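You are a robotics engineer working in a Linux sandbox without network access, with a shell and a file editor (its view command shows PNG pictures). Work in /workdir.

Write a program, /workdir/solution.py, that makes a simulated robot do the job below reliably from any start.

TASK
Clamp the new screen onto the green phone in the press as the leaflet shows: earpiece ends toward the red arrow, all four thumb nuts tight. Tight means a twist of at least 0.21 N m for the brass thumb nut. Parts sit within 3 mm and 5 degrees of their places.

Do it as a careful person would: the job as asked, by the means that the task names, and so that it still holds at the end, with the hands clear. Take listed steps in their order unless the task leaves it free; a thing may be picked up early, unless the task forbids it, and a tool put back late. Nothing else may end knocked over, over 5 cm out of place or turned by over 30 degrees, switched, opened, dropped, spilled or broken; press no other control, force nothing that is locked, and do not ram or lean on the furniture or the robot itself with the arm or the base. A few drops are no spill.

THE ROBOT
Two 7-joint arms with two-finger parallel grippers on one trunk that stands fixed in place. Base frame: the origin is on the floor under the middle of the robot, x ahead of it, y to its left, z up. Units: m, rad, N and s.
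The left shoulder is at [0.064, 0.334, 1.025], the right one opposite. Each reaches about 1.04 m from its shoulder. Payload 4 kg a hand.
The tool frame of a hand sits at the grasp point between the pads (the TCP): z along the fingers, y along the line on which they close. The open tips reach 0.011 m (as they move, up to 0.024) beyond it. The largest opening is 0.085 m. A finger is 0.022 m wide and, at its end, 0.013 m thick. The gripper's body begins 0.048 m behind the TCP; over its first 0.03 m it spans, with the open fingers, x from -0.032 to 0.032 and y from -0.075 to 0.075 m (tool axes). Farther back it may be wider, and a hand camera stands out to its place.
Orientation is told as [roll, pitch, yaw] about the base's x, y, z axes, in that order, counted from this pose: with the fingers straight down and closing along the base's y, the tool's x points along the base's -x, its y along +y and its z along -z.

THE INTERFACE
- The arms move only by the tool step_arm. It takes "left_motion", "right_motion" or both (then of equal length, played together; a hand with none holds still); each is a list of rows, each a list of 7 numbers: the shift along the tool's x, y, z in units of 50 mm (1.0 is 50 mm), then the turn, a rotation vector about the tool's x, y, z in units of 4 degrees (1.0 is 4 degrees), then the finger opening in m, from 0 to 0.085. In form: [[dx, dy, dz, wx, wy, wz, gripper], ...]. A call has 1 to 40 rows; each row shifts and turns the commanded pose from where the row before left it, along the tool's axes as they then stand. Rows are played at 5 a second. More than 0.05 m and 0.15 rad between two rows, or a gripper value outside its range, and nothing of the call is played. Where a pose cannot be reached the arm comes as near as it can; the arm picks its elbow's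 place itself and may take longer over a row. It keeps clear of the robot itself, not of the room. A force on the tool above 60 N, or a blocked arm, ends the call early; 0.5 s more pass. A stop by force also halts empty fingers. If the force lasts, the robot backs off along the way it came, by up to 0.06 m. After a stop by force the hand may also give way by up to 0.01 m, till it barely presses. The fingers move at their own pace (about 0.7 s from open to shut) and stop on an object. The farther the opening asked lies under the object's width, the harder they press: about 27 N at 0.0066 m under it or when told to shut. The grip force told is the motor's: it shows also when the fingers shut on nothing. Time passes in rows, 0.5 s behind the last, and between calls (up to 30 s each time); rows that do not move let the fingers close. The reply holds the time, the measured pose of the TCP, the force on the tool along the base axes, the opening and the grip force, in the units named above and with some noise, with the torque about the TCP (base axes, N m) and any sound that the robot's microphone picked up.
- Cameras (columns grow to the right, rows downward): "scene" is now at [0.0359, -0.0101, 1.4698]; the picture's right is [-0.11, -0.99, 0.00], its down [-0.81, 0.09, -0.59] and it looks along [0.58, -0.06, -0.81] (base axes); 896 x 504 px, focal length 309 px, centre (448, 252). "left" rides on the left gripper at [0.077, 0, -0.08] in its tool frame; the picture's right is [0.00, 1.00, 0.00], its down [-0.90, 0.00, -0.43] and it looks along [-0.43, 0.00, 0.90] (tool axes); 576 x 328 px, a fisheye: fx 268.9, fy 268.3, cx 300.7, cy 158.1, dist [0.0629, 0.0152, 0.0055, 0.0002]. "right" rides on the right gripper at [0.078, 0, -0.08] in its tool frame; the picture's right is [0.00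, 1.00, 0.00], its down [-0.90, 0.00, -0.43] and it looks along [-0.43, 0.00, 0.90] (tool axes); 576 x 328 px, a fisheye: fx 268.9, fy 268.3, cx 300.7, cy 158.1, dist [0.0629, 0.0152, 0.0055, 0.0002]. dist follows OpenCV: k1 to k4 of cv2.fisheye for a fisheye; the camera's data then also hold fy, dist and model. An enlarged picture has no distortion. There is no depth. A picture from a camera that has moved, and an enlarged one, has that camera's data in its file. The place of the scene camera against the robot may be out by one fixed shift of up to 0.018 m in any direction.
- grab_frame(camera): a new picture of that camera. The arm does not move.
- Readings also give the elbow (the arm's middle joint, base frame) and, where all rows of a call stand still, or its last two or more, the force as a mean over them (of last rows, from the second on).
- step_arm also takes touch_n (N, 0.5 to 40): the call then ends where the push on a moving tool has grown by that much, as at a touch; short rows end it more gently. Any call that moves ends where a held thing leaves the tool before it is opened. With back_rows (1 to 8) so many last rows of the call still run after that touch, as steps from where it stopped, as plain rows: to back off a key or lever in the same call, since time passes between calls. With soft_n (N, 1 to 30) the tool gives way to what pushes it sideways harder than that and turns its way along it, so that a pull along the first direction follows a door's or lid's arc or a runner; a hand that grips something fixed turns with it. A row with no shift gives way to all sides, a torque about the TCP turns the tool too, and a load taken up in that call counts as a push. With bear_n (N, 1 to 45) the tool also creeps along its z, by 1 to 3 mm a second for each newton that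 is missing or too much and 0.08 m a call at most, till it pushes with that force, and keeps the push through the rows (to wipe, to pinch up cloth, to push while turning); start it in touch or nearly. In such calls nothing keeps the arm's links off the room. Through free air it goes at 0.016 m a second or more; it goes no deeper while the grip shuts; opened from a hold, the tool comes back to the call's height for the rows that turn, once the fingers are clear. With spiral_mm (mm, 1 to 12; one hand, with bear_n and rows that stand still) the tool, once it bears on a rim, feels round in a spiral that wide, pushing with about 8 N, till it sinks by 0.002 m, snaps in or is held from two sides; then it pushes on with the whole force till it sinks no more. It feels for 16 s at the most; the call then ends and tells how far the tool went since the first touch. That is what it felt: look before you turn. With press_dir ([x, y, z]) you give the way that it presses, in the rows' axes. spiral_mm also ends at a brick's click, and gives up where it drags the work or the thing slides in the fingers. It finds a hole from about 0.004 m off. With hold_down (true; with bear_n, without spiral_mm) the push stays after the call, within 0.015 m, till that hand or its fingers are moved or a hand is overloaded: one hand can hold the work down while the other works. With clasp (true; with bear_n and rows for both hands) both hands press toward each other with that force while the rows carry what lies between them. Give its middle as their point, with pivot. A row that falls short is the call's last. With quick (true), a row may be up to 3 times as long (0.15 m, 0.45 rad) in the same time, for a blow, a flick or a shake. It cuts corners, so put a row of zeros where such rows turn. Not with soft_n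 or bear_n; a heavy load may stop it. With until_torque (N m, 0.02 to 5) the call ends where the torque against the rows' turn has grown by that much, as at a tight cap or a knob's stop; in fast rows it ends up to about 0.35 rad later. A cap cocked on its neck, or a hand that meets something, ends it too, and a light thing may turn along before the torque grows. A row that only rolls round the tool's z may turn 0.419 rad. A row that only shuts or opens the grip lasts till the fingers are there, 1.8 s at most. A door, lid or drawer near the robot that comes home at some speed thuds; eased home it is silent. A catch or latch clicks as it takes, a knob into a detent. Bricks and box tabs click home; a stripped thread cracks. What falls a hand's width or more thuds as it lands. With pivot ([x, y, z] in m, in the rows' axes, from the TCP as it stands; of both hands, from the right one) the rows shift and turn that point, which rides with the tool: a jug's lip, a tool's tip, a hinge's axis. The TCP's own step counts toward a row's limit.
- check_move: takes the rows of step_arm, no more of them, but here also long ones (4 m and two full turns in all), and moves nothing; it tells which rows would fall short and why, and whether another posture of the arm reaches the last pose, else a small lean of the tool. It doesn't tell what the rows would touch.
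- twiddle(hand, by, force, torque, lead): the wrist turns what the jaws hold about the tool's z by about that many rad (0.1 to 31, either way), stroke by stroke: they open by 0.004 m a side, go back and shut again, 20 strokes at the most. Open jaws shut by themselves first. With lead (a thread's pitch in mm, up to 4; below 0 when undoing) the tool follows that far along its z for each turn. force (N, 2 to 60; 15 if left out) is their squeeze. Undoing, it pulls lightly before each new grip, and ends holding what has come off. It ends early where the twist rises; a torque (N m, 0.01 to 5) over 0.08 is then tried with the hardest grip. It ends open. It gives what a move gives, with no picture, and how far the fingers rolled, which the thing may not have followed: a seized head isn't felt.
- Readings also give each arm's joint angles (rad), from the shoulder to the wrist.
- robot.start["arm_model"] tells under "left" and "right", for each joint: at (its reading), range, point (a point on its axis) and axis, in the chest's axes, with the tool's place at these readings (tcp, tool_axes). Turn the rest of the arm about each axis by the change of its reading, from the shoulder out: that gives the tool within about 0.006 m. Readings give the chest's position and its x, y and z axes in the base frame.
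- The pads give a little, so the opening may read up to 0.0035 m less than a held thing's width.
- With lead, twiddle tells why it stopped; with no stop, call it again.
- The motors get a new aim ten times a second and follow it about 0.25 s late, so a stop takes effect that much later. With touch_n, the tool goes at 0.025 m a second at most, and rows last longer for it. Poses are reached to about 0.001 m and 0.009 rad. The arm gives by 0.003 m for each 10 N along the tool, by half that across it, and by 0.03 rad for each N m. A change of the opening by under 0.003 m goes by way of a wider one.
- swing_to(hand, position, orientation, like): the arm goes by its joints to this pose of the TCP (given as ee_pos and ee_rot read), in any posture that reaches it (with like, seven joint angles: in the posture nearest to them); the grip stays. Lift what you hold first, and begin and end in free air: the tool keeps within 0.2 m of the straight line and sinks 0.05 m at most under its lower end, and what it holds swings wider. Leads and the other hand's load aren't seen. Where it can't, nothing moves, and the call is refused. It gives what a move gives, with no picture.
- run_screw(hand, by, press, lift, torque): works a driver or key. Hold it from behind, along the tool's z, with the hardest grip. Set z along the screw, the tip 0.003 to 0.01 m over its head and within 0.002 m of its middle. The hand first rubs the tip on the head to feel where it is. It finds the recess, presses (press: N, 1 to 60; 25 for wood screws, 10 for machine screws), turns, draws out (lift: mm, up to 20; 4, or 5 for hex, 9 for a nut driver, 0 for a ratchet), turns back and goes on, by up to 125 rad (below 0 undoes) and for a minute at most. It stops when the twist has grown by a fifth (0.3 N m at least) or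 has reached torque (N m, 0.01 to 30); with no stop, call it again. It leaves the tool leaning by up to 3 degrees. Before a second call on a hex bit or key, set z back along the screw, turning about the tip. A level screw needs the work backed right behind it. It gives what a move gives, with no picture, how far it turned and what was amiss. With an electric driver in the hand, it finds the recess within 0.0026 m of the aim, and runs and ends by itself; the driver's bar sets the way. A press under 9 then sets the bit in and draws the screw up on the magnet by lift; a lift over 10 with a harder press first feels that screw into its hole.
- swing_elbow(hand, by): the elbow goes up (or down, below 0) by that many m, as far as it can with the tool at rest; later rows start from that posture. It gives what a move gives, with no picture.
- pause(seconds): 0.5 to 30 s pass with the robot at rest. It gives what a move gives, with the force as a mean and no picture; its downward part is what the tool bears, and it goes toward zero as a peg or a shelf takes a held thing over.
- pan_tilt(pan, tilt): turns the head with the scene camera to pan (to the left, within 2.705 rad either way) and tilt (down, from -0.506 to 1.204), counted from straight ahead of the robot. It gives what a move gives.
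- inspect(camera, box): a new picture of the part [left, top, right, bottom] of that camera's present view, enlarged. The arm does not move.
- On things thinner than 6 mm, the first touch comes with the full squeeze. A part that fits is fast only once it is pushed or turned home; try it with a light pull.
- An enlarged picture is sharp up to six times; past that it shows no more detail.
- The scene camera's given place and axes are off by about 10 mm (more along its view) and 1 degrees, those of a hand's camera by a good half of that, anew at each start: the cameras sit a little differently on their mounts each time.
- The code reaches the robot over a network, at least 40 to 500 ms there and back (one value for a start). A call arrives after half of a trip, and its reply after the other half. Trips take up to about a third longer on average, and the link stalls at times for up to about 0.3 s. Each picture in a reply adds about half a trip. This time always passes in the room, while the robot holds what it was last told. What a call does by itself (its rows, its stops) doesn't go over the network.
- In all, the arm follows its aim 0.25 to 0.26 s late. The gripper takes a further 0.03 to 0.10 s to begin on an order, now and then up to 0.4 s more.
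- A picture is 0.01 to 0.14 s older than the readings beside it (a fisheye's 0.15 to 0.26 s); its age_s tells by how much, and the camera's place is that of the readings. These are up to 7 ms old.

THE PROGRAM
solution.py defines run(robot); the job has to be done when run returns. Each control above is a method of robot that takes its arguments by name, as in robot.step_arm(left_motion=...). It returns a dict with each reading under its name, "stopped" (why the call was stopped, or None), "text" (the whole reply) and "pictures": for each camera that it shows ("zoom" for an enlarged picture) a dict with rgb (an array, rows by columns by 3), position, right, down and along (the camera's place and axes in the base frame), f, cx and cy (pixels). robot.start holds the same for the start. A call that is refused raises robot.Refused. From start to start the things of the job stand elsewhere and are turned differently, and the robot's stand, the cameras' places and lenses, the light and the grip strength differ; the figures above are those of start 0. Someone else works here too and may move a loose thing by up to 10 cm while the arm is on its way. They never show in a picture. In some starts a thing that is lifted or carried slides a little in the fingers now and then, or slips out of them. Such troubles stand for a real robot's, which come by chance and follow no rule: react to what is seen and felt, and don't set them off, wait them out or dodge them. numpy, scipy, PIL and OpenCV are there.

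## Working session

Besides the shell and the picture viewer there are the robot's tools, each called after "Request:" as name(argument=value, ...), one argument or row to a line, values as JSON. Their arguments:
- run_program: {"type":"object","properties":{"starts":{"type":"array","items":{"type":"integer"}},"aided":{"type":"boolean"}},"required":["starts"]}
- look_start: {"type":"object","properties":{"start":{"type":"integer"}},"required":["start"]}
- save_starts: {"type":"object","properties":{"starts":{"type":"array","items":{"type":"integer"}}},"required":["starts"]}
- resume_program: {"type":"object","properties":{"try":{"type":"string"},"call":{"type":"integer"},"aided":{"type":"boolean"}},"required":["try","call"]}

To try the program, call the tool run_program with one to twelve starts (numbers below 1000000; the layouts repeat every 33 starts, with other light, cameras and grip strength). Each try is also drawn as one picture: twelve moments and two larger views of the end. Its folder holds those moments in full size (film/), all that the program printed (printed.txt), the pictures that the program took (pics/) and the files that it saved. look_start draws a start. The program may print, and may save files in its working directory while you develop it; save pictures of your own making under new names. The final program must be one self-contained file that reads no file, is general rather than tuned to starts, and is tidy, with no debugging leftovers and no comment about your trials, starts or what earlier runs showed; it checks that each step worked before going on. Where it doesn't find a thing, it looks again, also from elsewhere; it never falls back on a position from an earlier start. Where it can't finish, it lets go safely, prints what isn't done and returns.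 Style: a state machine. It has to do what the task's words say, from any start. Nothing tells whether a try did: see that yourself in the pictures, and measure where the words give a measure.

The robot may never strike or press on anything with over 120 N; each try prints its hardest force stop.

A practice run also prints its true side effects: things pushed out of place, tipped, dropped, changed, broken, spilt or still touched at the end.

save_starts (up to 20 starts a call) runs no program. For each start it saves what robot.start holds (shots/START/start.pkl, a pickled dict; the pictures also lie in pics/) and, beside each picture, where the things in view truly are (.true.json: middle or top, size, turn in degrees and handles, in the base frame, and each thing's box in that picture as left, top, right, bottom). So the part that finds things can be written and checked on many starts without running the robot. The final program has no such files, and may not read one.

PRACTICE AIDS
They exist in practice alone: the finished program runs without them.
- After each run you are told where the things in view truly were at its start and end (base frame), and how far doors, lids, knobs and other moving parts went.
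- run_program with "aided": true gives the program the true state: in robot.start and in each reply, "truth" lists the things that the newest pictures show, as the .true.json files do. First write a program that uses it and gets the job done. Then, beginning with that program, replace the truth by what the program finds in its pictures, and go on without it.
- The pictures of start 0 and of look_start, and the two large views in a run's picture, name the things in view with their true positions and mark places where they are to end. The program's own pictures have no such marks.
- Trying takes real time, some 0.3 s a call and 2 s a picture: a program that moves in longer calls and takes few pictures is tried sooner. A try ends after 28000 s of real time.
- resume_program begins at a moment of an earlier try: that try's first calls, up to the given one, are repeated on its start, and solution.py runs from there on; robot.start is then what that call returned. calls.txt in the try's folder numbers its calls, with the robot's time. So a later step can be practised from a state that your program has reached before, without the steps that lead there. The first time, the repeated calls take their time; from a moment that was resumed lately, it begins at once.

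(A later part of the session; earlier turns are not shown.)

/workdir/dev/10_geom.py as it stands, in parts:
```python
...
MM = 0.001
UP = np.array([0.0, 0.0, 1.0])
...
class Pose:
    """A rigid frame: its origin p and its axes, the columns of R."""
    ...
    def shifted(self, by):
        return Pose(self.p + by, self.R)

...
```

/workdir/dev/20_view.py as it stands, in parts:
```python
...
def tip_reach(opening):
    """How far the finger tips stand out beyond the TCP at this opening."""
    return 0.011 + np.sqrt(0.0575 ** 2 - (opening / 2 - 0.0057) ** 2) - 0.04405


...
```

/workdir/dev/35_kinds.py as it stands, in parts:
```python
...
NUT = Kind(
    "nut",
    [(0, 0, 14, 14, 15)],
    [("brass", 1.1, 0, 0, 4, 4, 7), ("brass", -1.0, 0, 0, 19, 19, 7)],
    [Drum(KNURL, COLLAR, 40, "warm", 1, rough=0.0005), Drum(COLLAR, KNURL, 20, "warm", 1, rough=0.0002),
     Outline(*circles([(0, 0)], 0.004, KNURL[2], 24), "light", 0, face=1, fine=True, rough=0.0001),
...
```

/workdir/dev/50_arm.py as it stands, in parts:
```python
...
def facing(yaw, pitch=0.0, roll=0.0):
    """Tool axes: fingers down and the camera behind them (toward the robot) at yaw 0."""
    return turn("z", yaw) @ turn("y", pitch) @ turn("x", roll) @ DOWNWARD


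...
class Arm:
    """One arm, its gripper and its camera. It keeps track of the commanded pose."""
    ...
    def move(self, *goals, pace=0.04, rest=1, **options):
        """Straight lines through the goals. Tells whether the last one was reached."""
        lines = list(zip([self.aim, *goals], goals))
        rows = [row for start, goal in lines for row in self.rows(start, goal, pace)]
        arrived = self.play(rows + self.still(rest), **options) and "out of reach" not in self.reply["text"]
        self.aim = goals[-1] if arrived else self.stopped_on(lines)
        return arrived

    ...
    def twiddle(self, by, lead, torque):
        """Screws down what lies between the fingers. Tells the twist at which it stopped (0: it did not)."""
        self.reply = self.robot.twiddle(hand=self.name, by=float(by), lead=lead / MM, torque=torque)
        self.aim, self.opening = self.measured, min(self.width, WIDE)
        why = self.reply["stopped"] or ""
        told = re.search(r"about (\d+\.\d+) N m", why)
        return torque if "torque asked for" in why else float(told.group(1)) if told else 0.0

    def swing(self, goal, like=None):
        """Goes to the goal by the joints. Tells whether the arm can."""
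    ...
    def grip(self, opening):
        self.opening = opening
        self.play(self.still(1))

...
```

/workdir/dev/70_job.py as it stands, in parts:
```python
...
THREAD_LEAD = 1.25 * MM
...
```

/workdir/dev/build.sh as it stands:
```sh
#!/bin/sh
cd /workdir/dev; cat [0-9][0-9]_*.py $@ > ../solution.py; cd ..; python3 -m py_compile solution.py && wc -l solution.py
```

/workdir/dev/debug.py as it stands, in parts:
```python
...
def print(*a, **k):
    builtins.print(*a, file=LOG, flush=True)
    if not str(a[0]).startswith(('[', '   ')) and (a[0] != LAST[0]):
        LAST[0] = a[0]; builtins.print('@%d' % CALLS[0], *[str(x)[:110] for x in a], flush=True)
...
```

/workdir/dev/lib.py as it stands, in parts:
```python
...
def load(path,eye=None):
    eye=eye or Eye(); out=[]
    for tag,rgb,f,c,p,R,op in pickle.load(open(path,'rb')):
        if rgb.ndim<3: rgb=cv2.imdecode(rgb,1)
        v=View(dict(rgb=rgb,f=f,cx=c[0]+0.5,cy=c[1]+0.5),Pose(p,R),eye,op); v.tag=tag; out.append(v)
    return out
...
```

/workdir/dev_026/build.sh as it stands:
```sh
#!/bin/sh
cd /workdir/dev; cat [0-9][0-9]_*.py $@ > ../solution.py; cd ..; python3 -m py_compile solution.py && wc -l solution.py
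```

View /tmp/v.png

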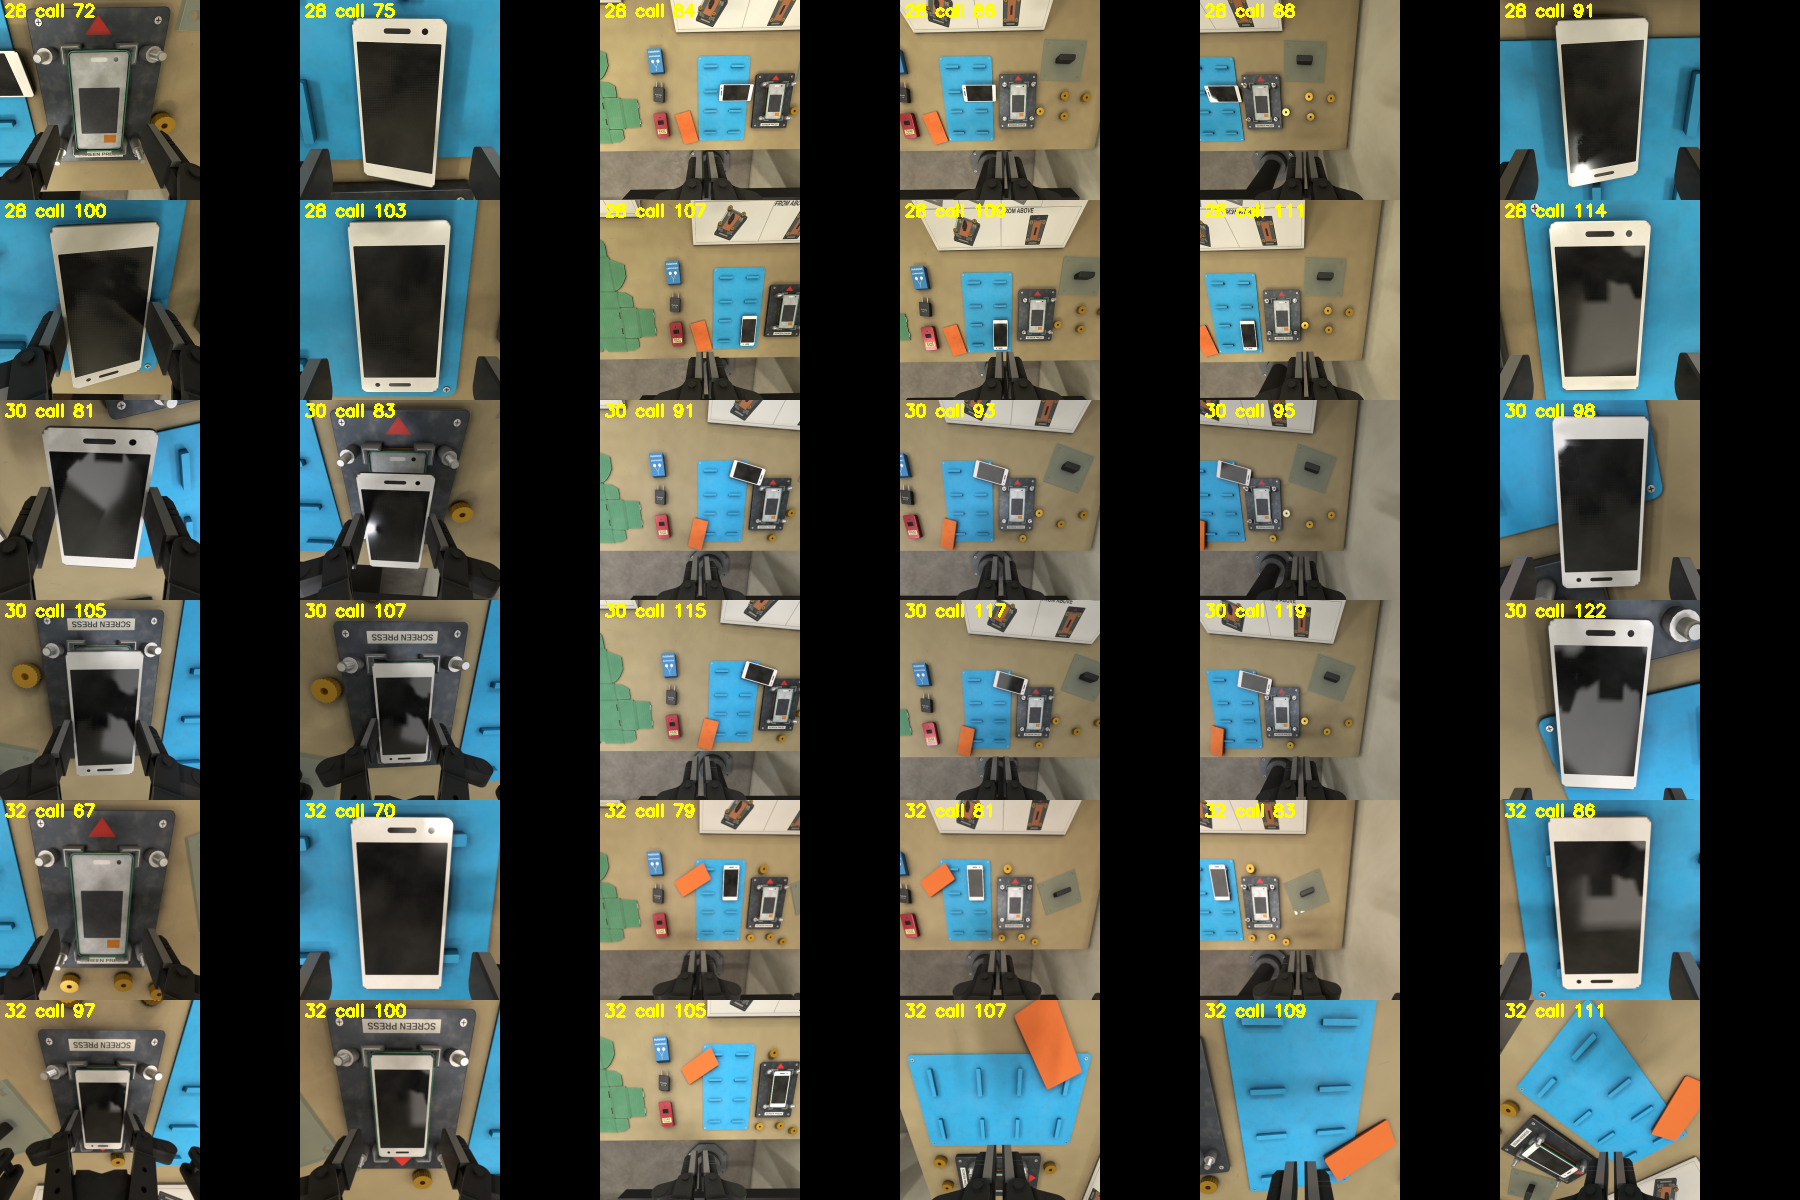

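```bash
cd /workdir; for d in runs/046_* runs/047_*; do echo "$d twiddles $(grep -c twiddle $d/calls.txt) last: $(tail -1 $d/calls.txt)"; done
cd dev; python3 - <<'EOF'
import pickle,zlib,base64
s=pickle.load(open('/workdir/runs/045_start34/start.pkl','rb'))
blob=base64.b64encode(zlib.compress(pickle.dumps(s)))
open('x_tq2.py','w').write('''
import pickle, zlib, base64
BLOB = %r
def run(robot):
    start = pickle.loads(zlib.decompress(base64.b64decode(BLOB)))
    robot.start = {**start, **{k: v for k, v in robot.pause(seconds=0.5).items() if k != 'pictures'}}
    arm = Arm(robot, 'right')
    def nuts():
        t = robot.grab_frame(camera='right')['truth']
        return [n for n in (t['things'] if isinstance(t, dict) else t) if 'nut' in n['name']]
    arm.grip(NUT.hold.width + 0.014)
    assert arm.swing(Pose([0.45, -0.2, 1.0], facing(180)))
    found = [np.array(n['centre']) for n in nuts()]
    print(len(found), 'nuts')
    for c in found:
        def yaw(): return min(nuts(), key=lambda n: np.linalg.norm(n['centre'] - c))['yaw']
        low = Pose(c + (-7.6 * MM + 4 * MM + tip_reach(NUT.hold.width)) * UP, facing(180))
        assert arm.swing(low.shifted(0.06 * UP))
        s = 'nut %%s yaw %%s' %% (c[:2], yaw())
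        arm.move(low, pace=0.005, touch_n=8)
        for tq in (0.21, 0.25):
            got = arm.twiddle(1.0, THREAD_LEAD, tq); s += ' | asked %%.2f reached %%.2f yaw %%s' %% (tq, got, yaw())
        print(s)
        arm.grip(NUT.hold.width + 0.014); arm.move(arm.aim.shifted(0.06 * UP), pace=0.005)
''' % blob)
EOF
./build.sh x_tq2.py
```

```text
runs/046_start20 twiddles 16 last: 347 1285.4 s swing_to
runs/046_start21 twiddles 16 last: 363 1472.2 s swing_to
runs/046_start22 twiddles 17 last: 435 1885.4 s swing_to
runs/046_start23 twiddles 18 last: 364 1651.8 s swing_to
runs/046_start24 twiddles 16 last: 345 1279.8 s swing_to
runs/046_start25 twiddles 17 last: 420 1601.7 s swing_to
runs/047_start26 twiddles 17 last: 373 1527.5 s swing_to
runs/047_start27 twiddles 17 last: 378 1522.2 s swing_to
runs/047_start28 twiddles 16 last: 387 1411.1 s swing_to
runs/047_start29 twiddles 18 last: 376 1786.2 s swing_to
runs/047_start30 twiddles 16 last: 404 1548.9 s swing_to
runs/047_start31 twiddles 18 last: 415 1728.4 s swing_to
runs/047_start32 twiddles 21 last: 400 1828.7 s swing_to
2112 solution.py
```

Request:
resume_program(
  try="047_start32",
  call=400,
  aided=true,
)

```text
start 32: the program ran to its end; ended at 1659 s after 40 calls; force stops 0; side effects: none; picture: runs/048_start32/film.png
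truly, at the start (base frame, m): orange rubber pad middle [0.532, 0.031, 0.753], turned -124.0 degrees; screenless green phone middle [0.563, -0.075, 0.755], turned -93.0 degrees; white-edged new screen middle [0.704, -0.065, 0.752], turned -92.0 degrees; orange rubber pad middle [0.712, 0.067, 0.749], turned -151.0 degrees; clear press plate middle [0.671, -0.385, 0.757], turned 21.0 degrees; brass thumb nut middle [0.749, -0.186, 0.747], turned 171.0 degrees; brass thumb nut middle [0.503, -0.246, 0.747], turned 164.0 degrees; brass thumb nut middle [0.5, -0.166, 0.747], turned -84.0 degrees; brass thumb nut middle [0.482, -0.302, 0.747], turned -52.0 degrees; mailer front wall middle [0.51, 0.495, 0.741], turned to 0.0 degrees (shut 90.0, open 0.0); mailer left front ear middle [0.511, 0.61, 0.741], turned to -0.0 degrees (shut 90.0, open 0.0); mailer middle [0.595, 0.495, 0.741], turned -90.0 degrees; mailer left outer wall middle [0.595, 0.618, 0.741], turned to -0.0 degrees (shut 90.0, open 0.0); mailer right front ear middle [0.511, 0.38, 0.741], turned to -0.0 degrees (shut 90.0, open 0.0); mailer left wall top middle [0.595, 0.65, 0.741], turned to 0.0 degrees (shut 90.0, open 0.0); mailer left inner wall middle [0.595, 0.682, 0.741], turned to 0.0 degrees (shut 90.0, open 0.0)
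truly, at the end (base frame, m): orange rubber pad middle [0.631, -0.214, 0.754], turned -90.0 degrees; screenless green phone middle [0.63, -0.215, 0.761], turned -90.0 degrees; white-edged new screen middle [0.63, -0.215, 0.765], turned -89.0 degrees; orange rubber pad middle [0.631, -0.215, 0.769], turned -90.0 degrees; clear press plate middle [0.631, -0.214, 0.789], turned 90.0 degrees; brass thumb nut middle [0.686, -0.167, 0.787], turned -170.0 degrees; brass thumb nut middle [0.506, -0.227, 0.747], turned 50.0 degrees; brass thumb nut middle [0.574, -0.167, 0.787], turned -64.0 degrees; brass thumb nut middle [0.483, -0.302, 0.747], turned -165.0 degrees; mailer right front ear middle [0.511, 0.38, 0.741], turned to -0.0 degrees (shut 90.0, open 0.0); mailer front wall middle [0.51, 0.495, 0.741], turned to 0.0 degrees (shut 90.0, open 0.0); mailer right outer wall middle [0.595, 0.373, 0.741], turned to -0.0 degrees (shut 90.0, open 0.0); mailer right wall top middle [0.595, 0.34, 0.741], turned to 0.0 degrees (shut 90.0, open 0.0); flip phone middle [0.55, 0.195, 0.748], turned -86.0 degrees; mailer right inner wall middle [0.595, 0.309, 0.741], turned to 0.0 degrees (shut 90.0, open 0.0); mailer middle [0.595, 0.495, 0.741], turned -90.0 degrees
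truly, parts that move: mailer front wall turns from 90 (shut) to 0 (open) degrees: 0 at the start, 0 to 0 on the way, 0 at the end; mailer left front ear turns from 90 (shut) to 0 (open) degrees: -0 at the start, -0 to -0 on the way, -0 at the end; mailer left outer wall turns from 90 (shut) to 0 (open) degrees: -0 at the start, -0 to -0 on the way, -0 at the end; mailer right front ear turns from 90 (shut) to 0 (open) degrees: -0 at the start, -0 to -0 on the way, -0 at the end; mailer left wall top turns from 90 (shut) to 0 (open) degrees: 0 at the start, 0 to 0 on the way, 0 at the end; mailer left inner wall turns from 90 (shut) to 0 (open) degrees: 0 at the start, 0 to 0 on the way, 0 at the end; mailer right outer wall turns from 90 (shut) to 0 (open) degrees: -0 at the start, -0 to -0 on the way, -0 at the end; mailer right wall top turns from 90 (shut) to 0 (open) degrees: 0 at the start, 0 to 0 on the way, 0 at the end
4 nuts
nut [ 0.686 -0.167] yaw -170.0 | asked 0.21 reached 0.21 yaw -170.0 | asked 0.25 reached 0.25 yaw -170.0
nut [ 0.51  -0.227] yaw 165.0 | asked 0.21 reached 0.00 yaw 108.0 | asked 0.25 reached 0.00 yaw 50.0
nut [ 0.574 -0.167] yaw -64.0 | asked 0.21 reached 0.21 yaw -64.0 | asked 0.25 reached 0.00 yaw -64.0
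nut [ 0.483 -0.302] yaw -52.0 | asked 0.21 reached 0.00 yaw -108.0 | asked 0.25 reached 0.00 yaw -165.0
```

Request:
resume_program(
  try="047_start29",
  call=376,
  aided=true,
)

```text
start 29: the program ran to its end; ended at 1807 s after 40 calls; force stops 0; side effects: none; picture: runs/049_start29/film.png
truly, at the start (base frame, m): orange rubber pad middle [0.48, 0.092, 0.751], turned -138.0 degrees; screenless green phone middle [0.495, -0.379, 0.744], turned -88.0 degrees; white-edged new screen middle [0.727, -0.129, 0.743], turned -18.0 degrees; orange rubber pad middle [0.717, 0.095, 0.751], turned -43.0 degrees; clear press plate middle [0.689, -0.298, 0.757], turned 85.0 degrees; brass thumb nut middle [0.703, -0.415, 0.747], turned -129.0 degrees; brass thumb nut middle [0.441, -0.448, 0.747], turned 53.0 degrees; brass thumb nut middle [0.466, -0.242, 0.747], turned -150.0 degrees; brass thumb nut middle [0.52, -0.245, 0.747], turned -15.0 degrees; flip phone middle [0.5, 0.245, 0.748], turned -86.0 degrees; travel charger middle [0.619, 0.244, 0.748], turned -96.0 degrees; earphones middle [0.715, 0.245, 0.748], turned -87.0 degrees
truly, at the end (base frame, m): orange rubber pad middle [0.58, -0.165, 0.754], turned -90.0 degrees; screenless green phone middle [0.58, -0.165, 0.761], turned -90.0 degrees; white-edged new screen middle [0.58, -0.165, 0.765], turned -91.0 degrees; orange rubber pad middle [0.58, -0.165, 0.769], turned -90.0 degrees; clear press plate middle [0.579, -0.165, 0.789], turned 90.0 degrees; brass thumb nut middle [0.711, -0.405, 0.747], turned 92.0 degrees; brass thumb nut middle [0.524, -0.117, 0.787], turned -23.0 degrees; brass thumb nut middle [0.524, -0.213, 0.787], turned -173.0 degrees; brass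 thumb nut middle [0.636, -0.117, 0.787], turned -82.0 degrees; leaflet middle [0.908, -0.144, 0.873], turned -89.0 degrees; mailer right front ear middle [0.461, 0.43, 0.741], turned to -0.0 degrees (shut 90.0, open 0.0); travel charger middle [0.619, 0.244, 0.748], turned -96.0 degrees; flip phone middle [0.5, 0.245, 0.748], turned -86.0 degrees; earphones middle [0.715, 0.245, 0.748], turned -87.0 degrees; mailer right inner wall middle [0.545, 0.358, 0.741], turned to 0.0 degrees (shut 90.0, open 0.0); mailer right wall top middle [0.545, 0.39, 0.741], turned to 0.0 degrees (shut 90.0, open 0.0)
truly, parts that move: mailer right front ear turns from 90 (shut) to 0 (open) degrees: -0 at the start, -0 to -0 on the way, -0 at the end; mailer right inner wall turns from 90 (shut) to 0 (open) degrees: 0 at the start, 0 to 0 on the way, 0 at the end; mailer right wall top turns from 90 (shut) to 0 (open) degrees: 0 at the start, 0 to 0 on the way, 0 at the end; mailer right outer wall turns from 90 (shut) to 0 (open) degrees: -0 at the start, -0 to -0 on the way, -0 at the end; mailer front wall turns from 90 (shut) to 0 (open) degrees: 0 at the start, 0 to 0 on the way, 0 at the end; mailer right back ear turns from 90 (shut) to 0 (open) degrees: 0 at the start, 0 to 0 on the way, 0 at the end
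4 nuts
nut [ 0.702 -0.413] yaw -146.0 | asked 0.21 reached 0.00 yaw 157.0 | asked 0.25 reached 0.00 yaw 92.0
nut [ 0.524 -0.117] yaw -23.0 | asked 0.21 reached 0.21 yaw -23.0 | asked 0.25 reached 0.25 yaw -23.0
nut [ 0.524 -0.213] yaw -173.0 | asked 0.21 reached 0.21 yaw -173.0 | asked 0.25 reached 0.00 yaw -173.0
nut [ 0.636 -0.117] yaw -82.0 | asked 0.21 reached 0.21 yaw -82.0 | asked 0.25 reached 0.25 yaw -82.0
```

Request:
resume_program(
  try="046_start23",
  call=364,
  aided=true,
)

```text
start 23: the program ran to its end; ended at 1863 s after 40 calls; force stops 0; side effects: none; picture: runs/050_start23/film.png
truly, at the start (base frame, m): orange rubber pad middle [0.452, 0.083, 0.748], turned -11.0 degrees; screenless green phone middle [0.745, 0.03, 0.747], turned 179.0 degrees; white-edged new screen middle [0.673, -0.095, 0.752], turned 89.0 degrees; orange rubber pad middle [0.64, 0.089, 0.744], turned -162.0 degrees; clear press plate middle [0.662, -0.382, 0.757], turned 12.0 degrees; brass thumb nut middle [0.454, -0.216, 0.747], turned 92.0 degrees; brass thumb nut middle [0.534, -0.358, 0.747], turned 84.0 degrees; brass thumb nut middle [0.436, -0.271, 0.747], turned 63.0 degrees; brass thumb nut middle [0.699, -0.227, 0.747], turned 15.0 degrees; flip phone middle [0.5, 0.195, 0.748], turned -86.0 degrees; travel charger middle [0.619, 0.194, 0.748], turned -96.0 degrees; mailer right inner wall middle [0.545, 0.308, 0.741], turned to 0.0 degrees (shut 90.0, open 0.0); earphones middle [0.715, 0.195, 0.748], turned -87.0 degrees; mailer right wall top middle [0.545, 0.34, 0.741], turned to 0.0 degrees (shut 90.0, open 0.0); mailer right front ear middle [0.461, 0.38, 0.741], turned to -0.0 degrees (shut 90.0, open 0.0); mailer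 right outer wall middle [0.545, 0.372, 0.741], turned to -0.0 degrees (shut 90.0, open 0.0)
truly, at the end (base frame, m): orange rubber pad middle [0.58, -0.215, 0.769], turned -90.0 degrees; screenless green phone middle [0.581, -0.215, 0.761], turned -90.0 degrees; white-edged new screen middle [0.581, -0.215, 0.765], turned -90.0 degrees; orange rubber pad middle [0.58, -0.215, 0.754], turned -90.0 degrees; clear press plate middle [0.579, -0.215, 0.789], turned 90.0 degrees; brass thumb nut middle [0.524, -0.263, 0.787], turned 69.0 degrees; brass thumb nut middle [0.636, -0.263, 0.787], turned 58.0 degrees; brass thumb nut middle [0.524, -0.167, 0.787], turned 96.0 degrees; brass thumb nut middle [0.636, -0.167, 0.787], turned 39.0 degrees; leaflet middle [0.9, -0.19, 0.873], turned -94.0 degrees; mailer right front ear middle [0.461, 0.38, 0.741], turned to -0.0 degrees (shut 90.0, open 0.0); travel charger middle [0.619, 0.194, 0.748], turned -96.0 degrees; mailer front wall middle [0.46, 0.495, 0.741], turned to 0.0 degrees (shut 90.0, open 0.0); earphones middle [0.715, 0.195, 0.748], turned -87.0 degrees; mailer right outer wall middle [0.545, 0.372, 0.741], turned to -0.0 degrees (shut 90.0, open 0.0); mailer right wall top middle [0.545, 0.34, 0.741], turned to 0.0 degrees (shut 90.0, open 0.0)
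truly, parts that move: mailer right inner wall turns from 90 (shut) to 0 (open) degrees: 0 at the start, 0 to 0 on the way, 0 at the end; mailer right wall top turns from 90 (shut) to 0 (open) degrees: 0 at the start, 0 to 0 on the way, 0 at the end; mailer right front ear turns from 90 (shut) to 0 (open) degrees: -0 at the start, -0 to -0 on the way, -0 at the end; mailer right outer wall turns from 90 (shut) to 0 (open) degrees: -0 at the start, -0 to -0 on the way, -0 at the end; mailer front wall turns from 90 (shut) to 0 (open) degrees: 0 at the start, 0 to 0 on the way, 0 at the end; mailer right back ear turns from 90 (shut) to 0 (open) degrees: 0 at the start, 0 to 0 on the way, 0 at the end; mailer right lid wing turns from 90 (shut) to 0 (open) degrees: 0 at the start, 0 to 0 on the way, 0 at the end
4 nuts
nut [ 0.524 -0.263] yaw 70.0 | asked 0.21 reached 0.21 yaw 70.0 | asked 0.25 reached 0.00 yaw 69.0
nut [ 0.636 -0.263] yaw 58.0 | asked 0.21 reached 0.21 yaw 58.0 | asked 0.25 reached 0.25 yaw 58.0
nut [ 0.524 -0.167] yaw 96.0 | asked 0.21 reached 0.21 yaw 96.0 | asked 0.25 reached 0.00 yaw 96.0
nut [ 0.636 -0.167] yaw 39.0 | asked 0.21 reached 0.21 yaw 39.0 | asked 0.25 reached 0.00 yaw 39.0
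```

```bash
cd /workdir/dev; ./build.sh; md5sum ../solution.py final_047.py.keep; grep -nE "truth|pickle|open\(|debug|start [0-9]|run [0-9]|TODO" ../solution.py
```

```text
2088 solution.py
6e07129dfc9254cb81fbb4be397f4f24  ../solution.py
6e07129dfc9254cb81fbb4be397f4f24  final_047.py.keep
```

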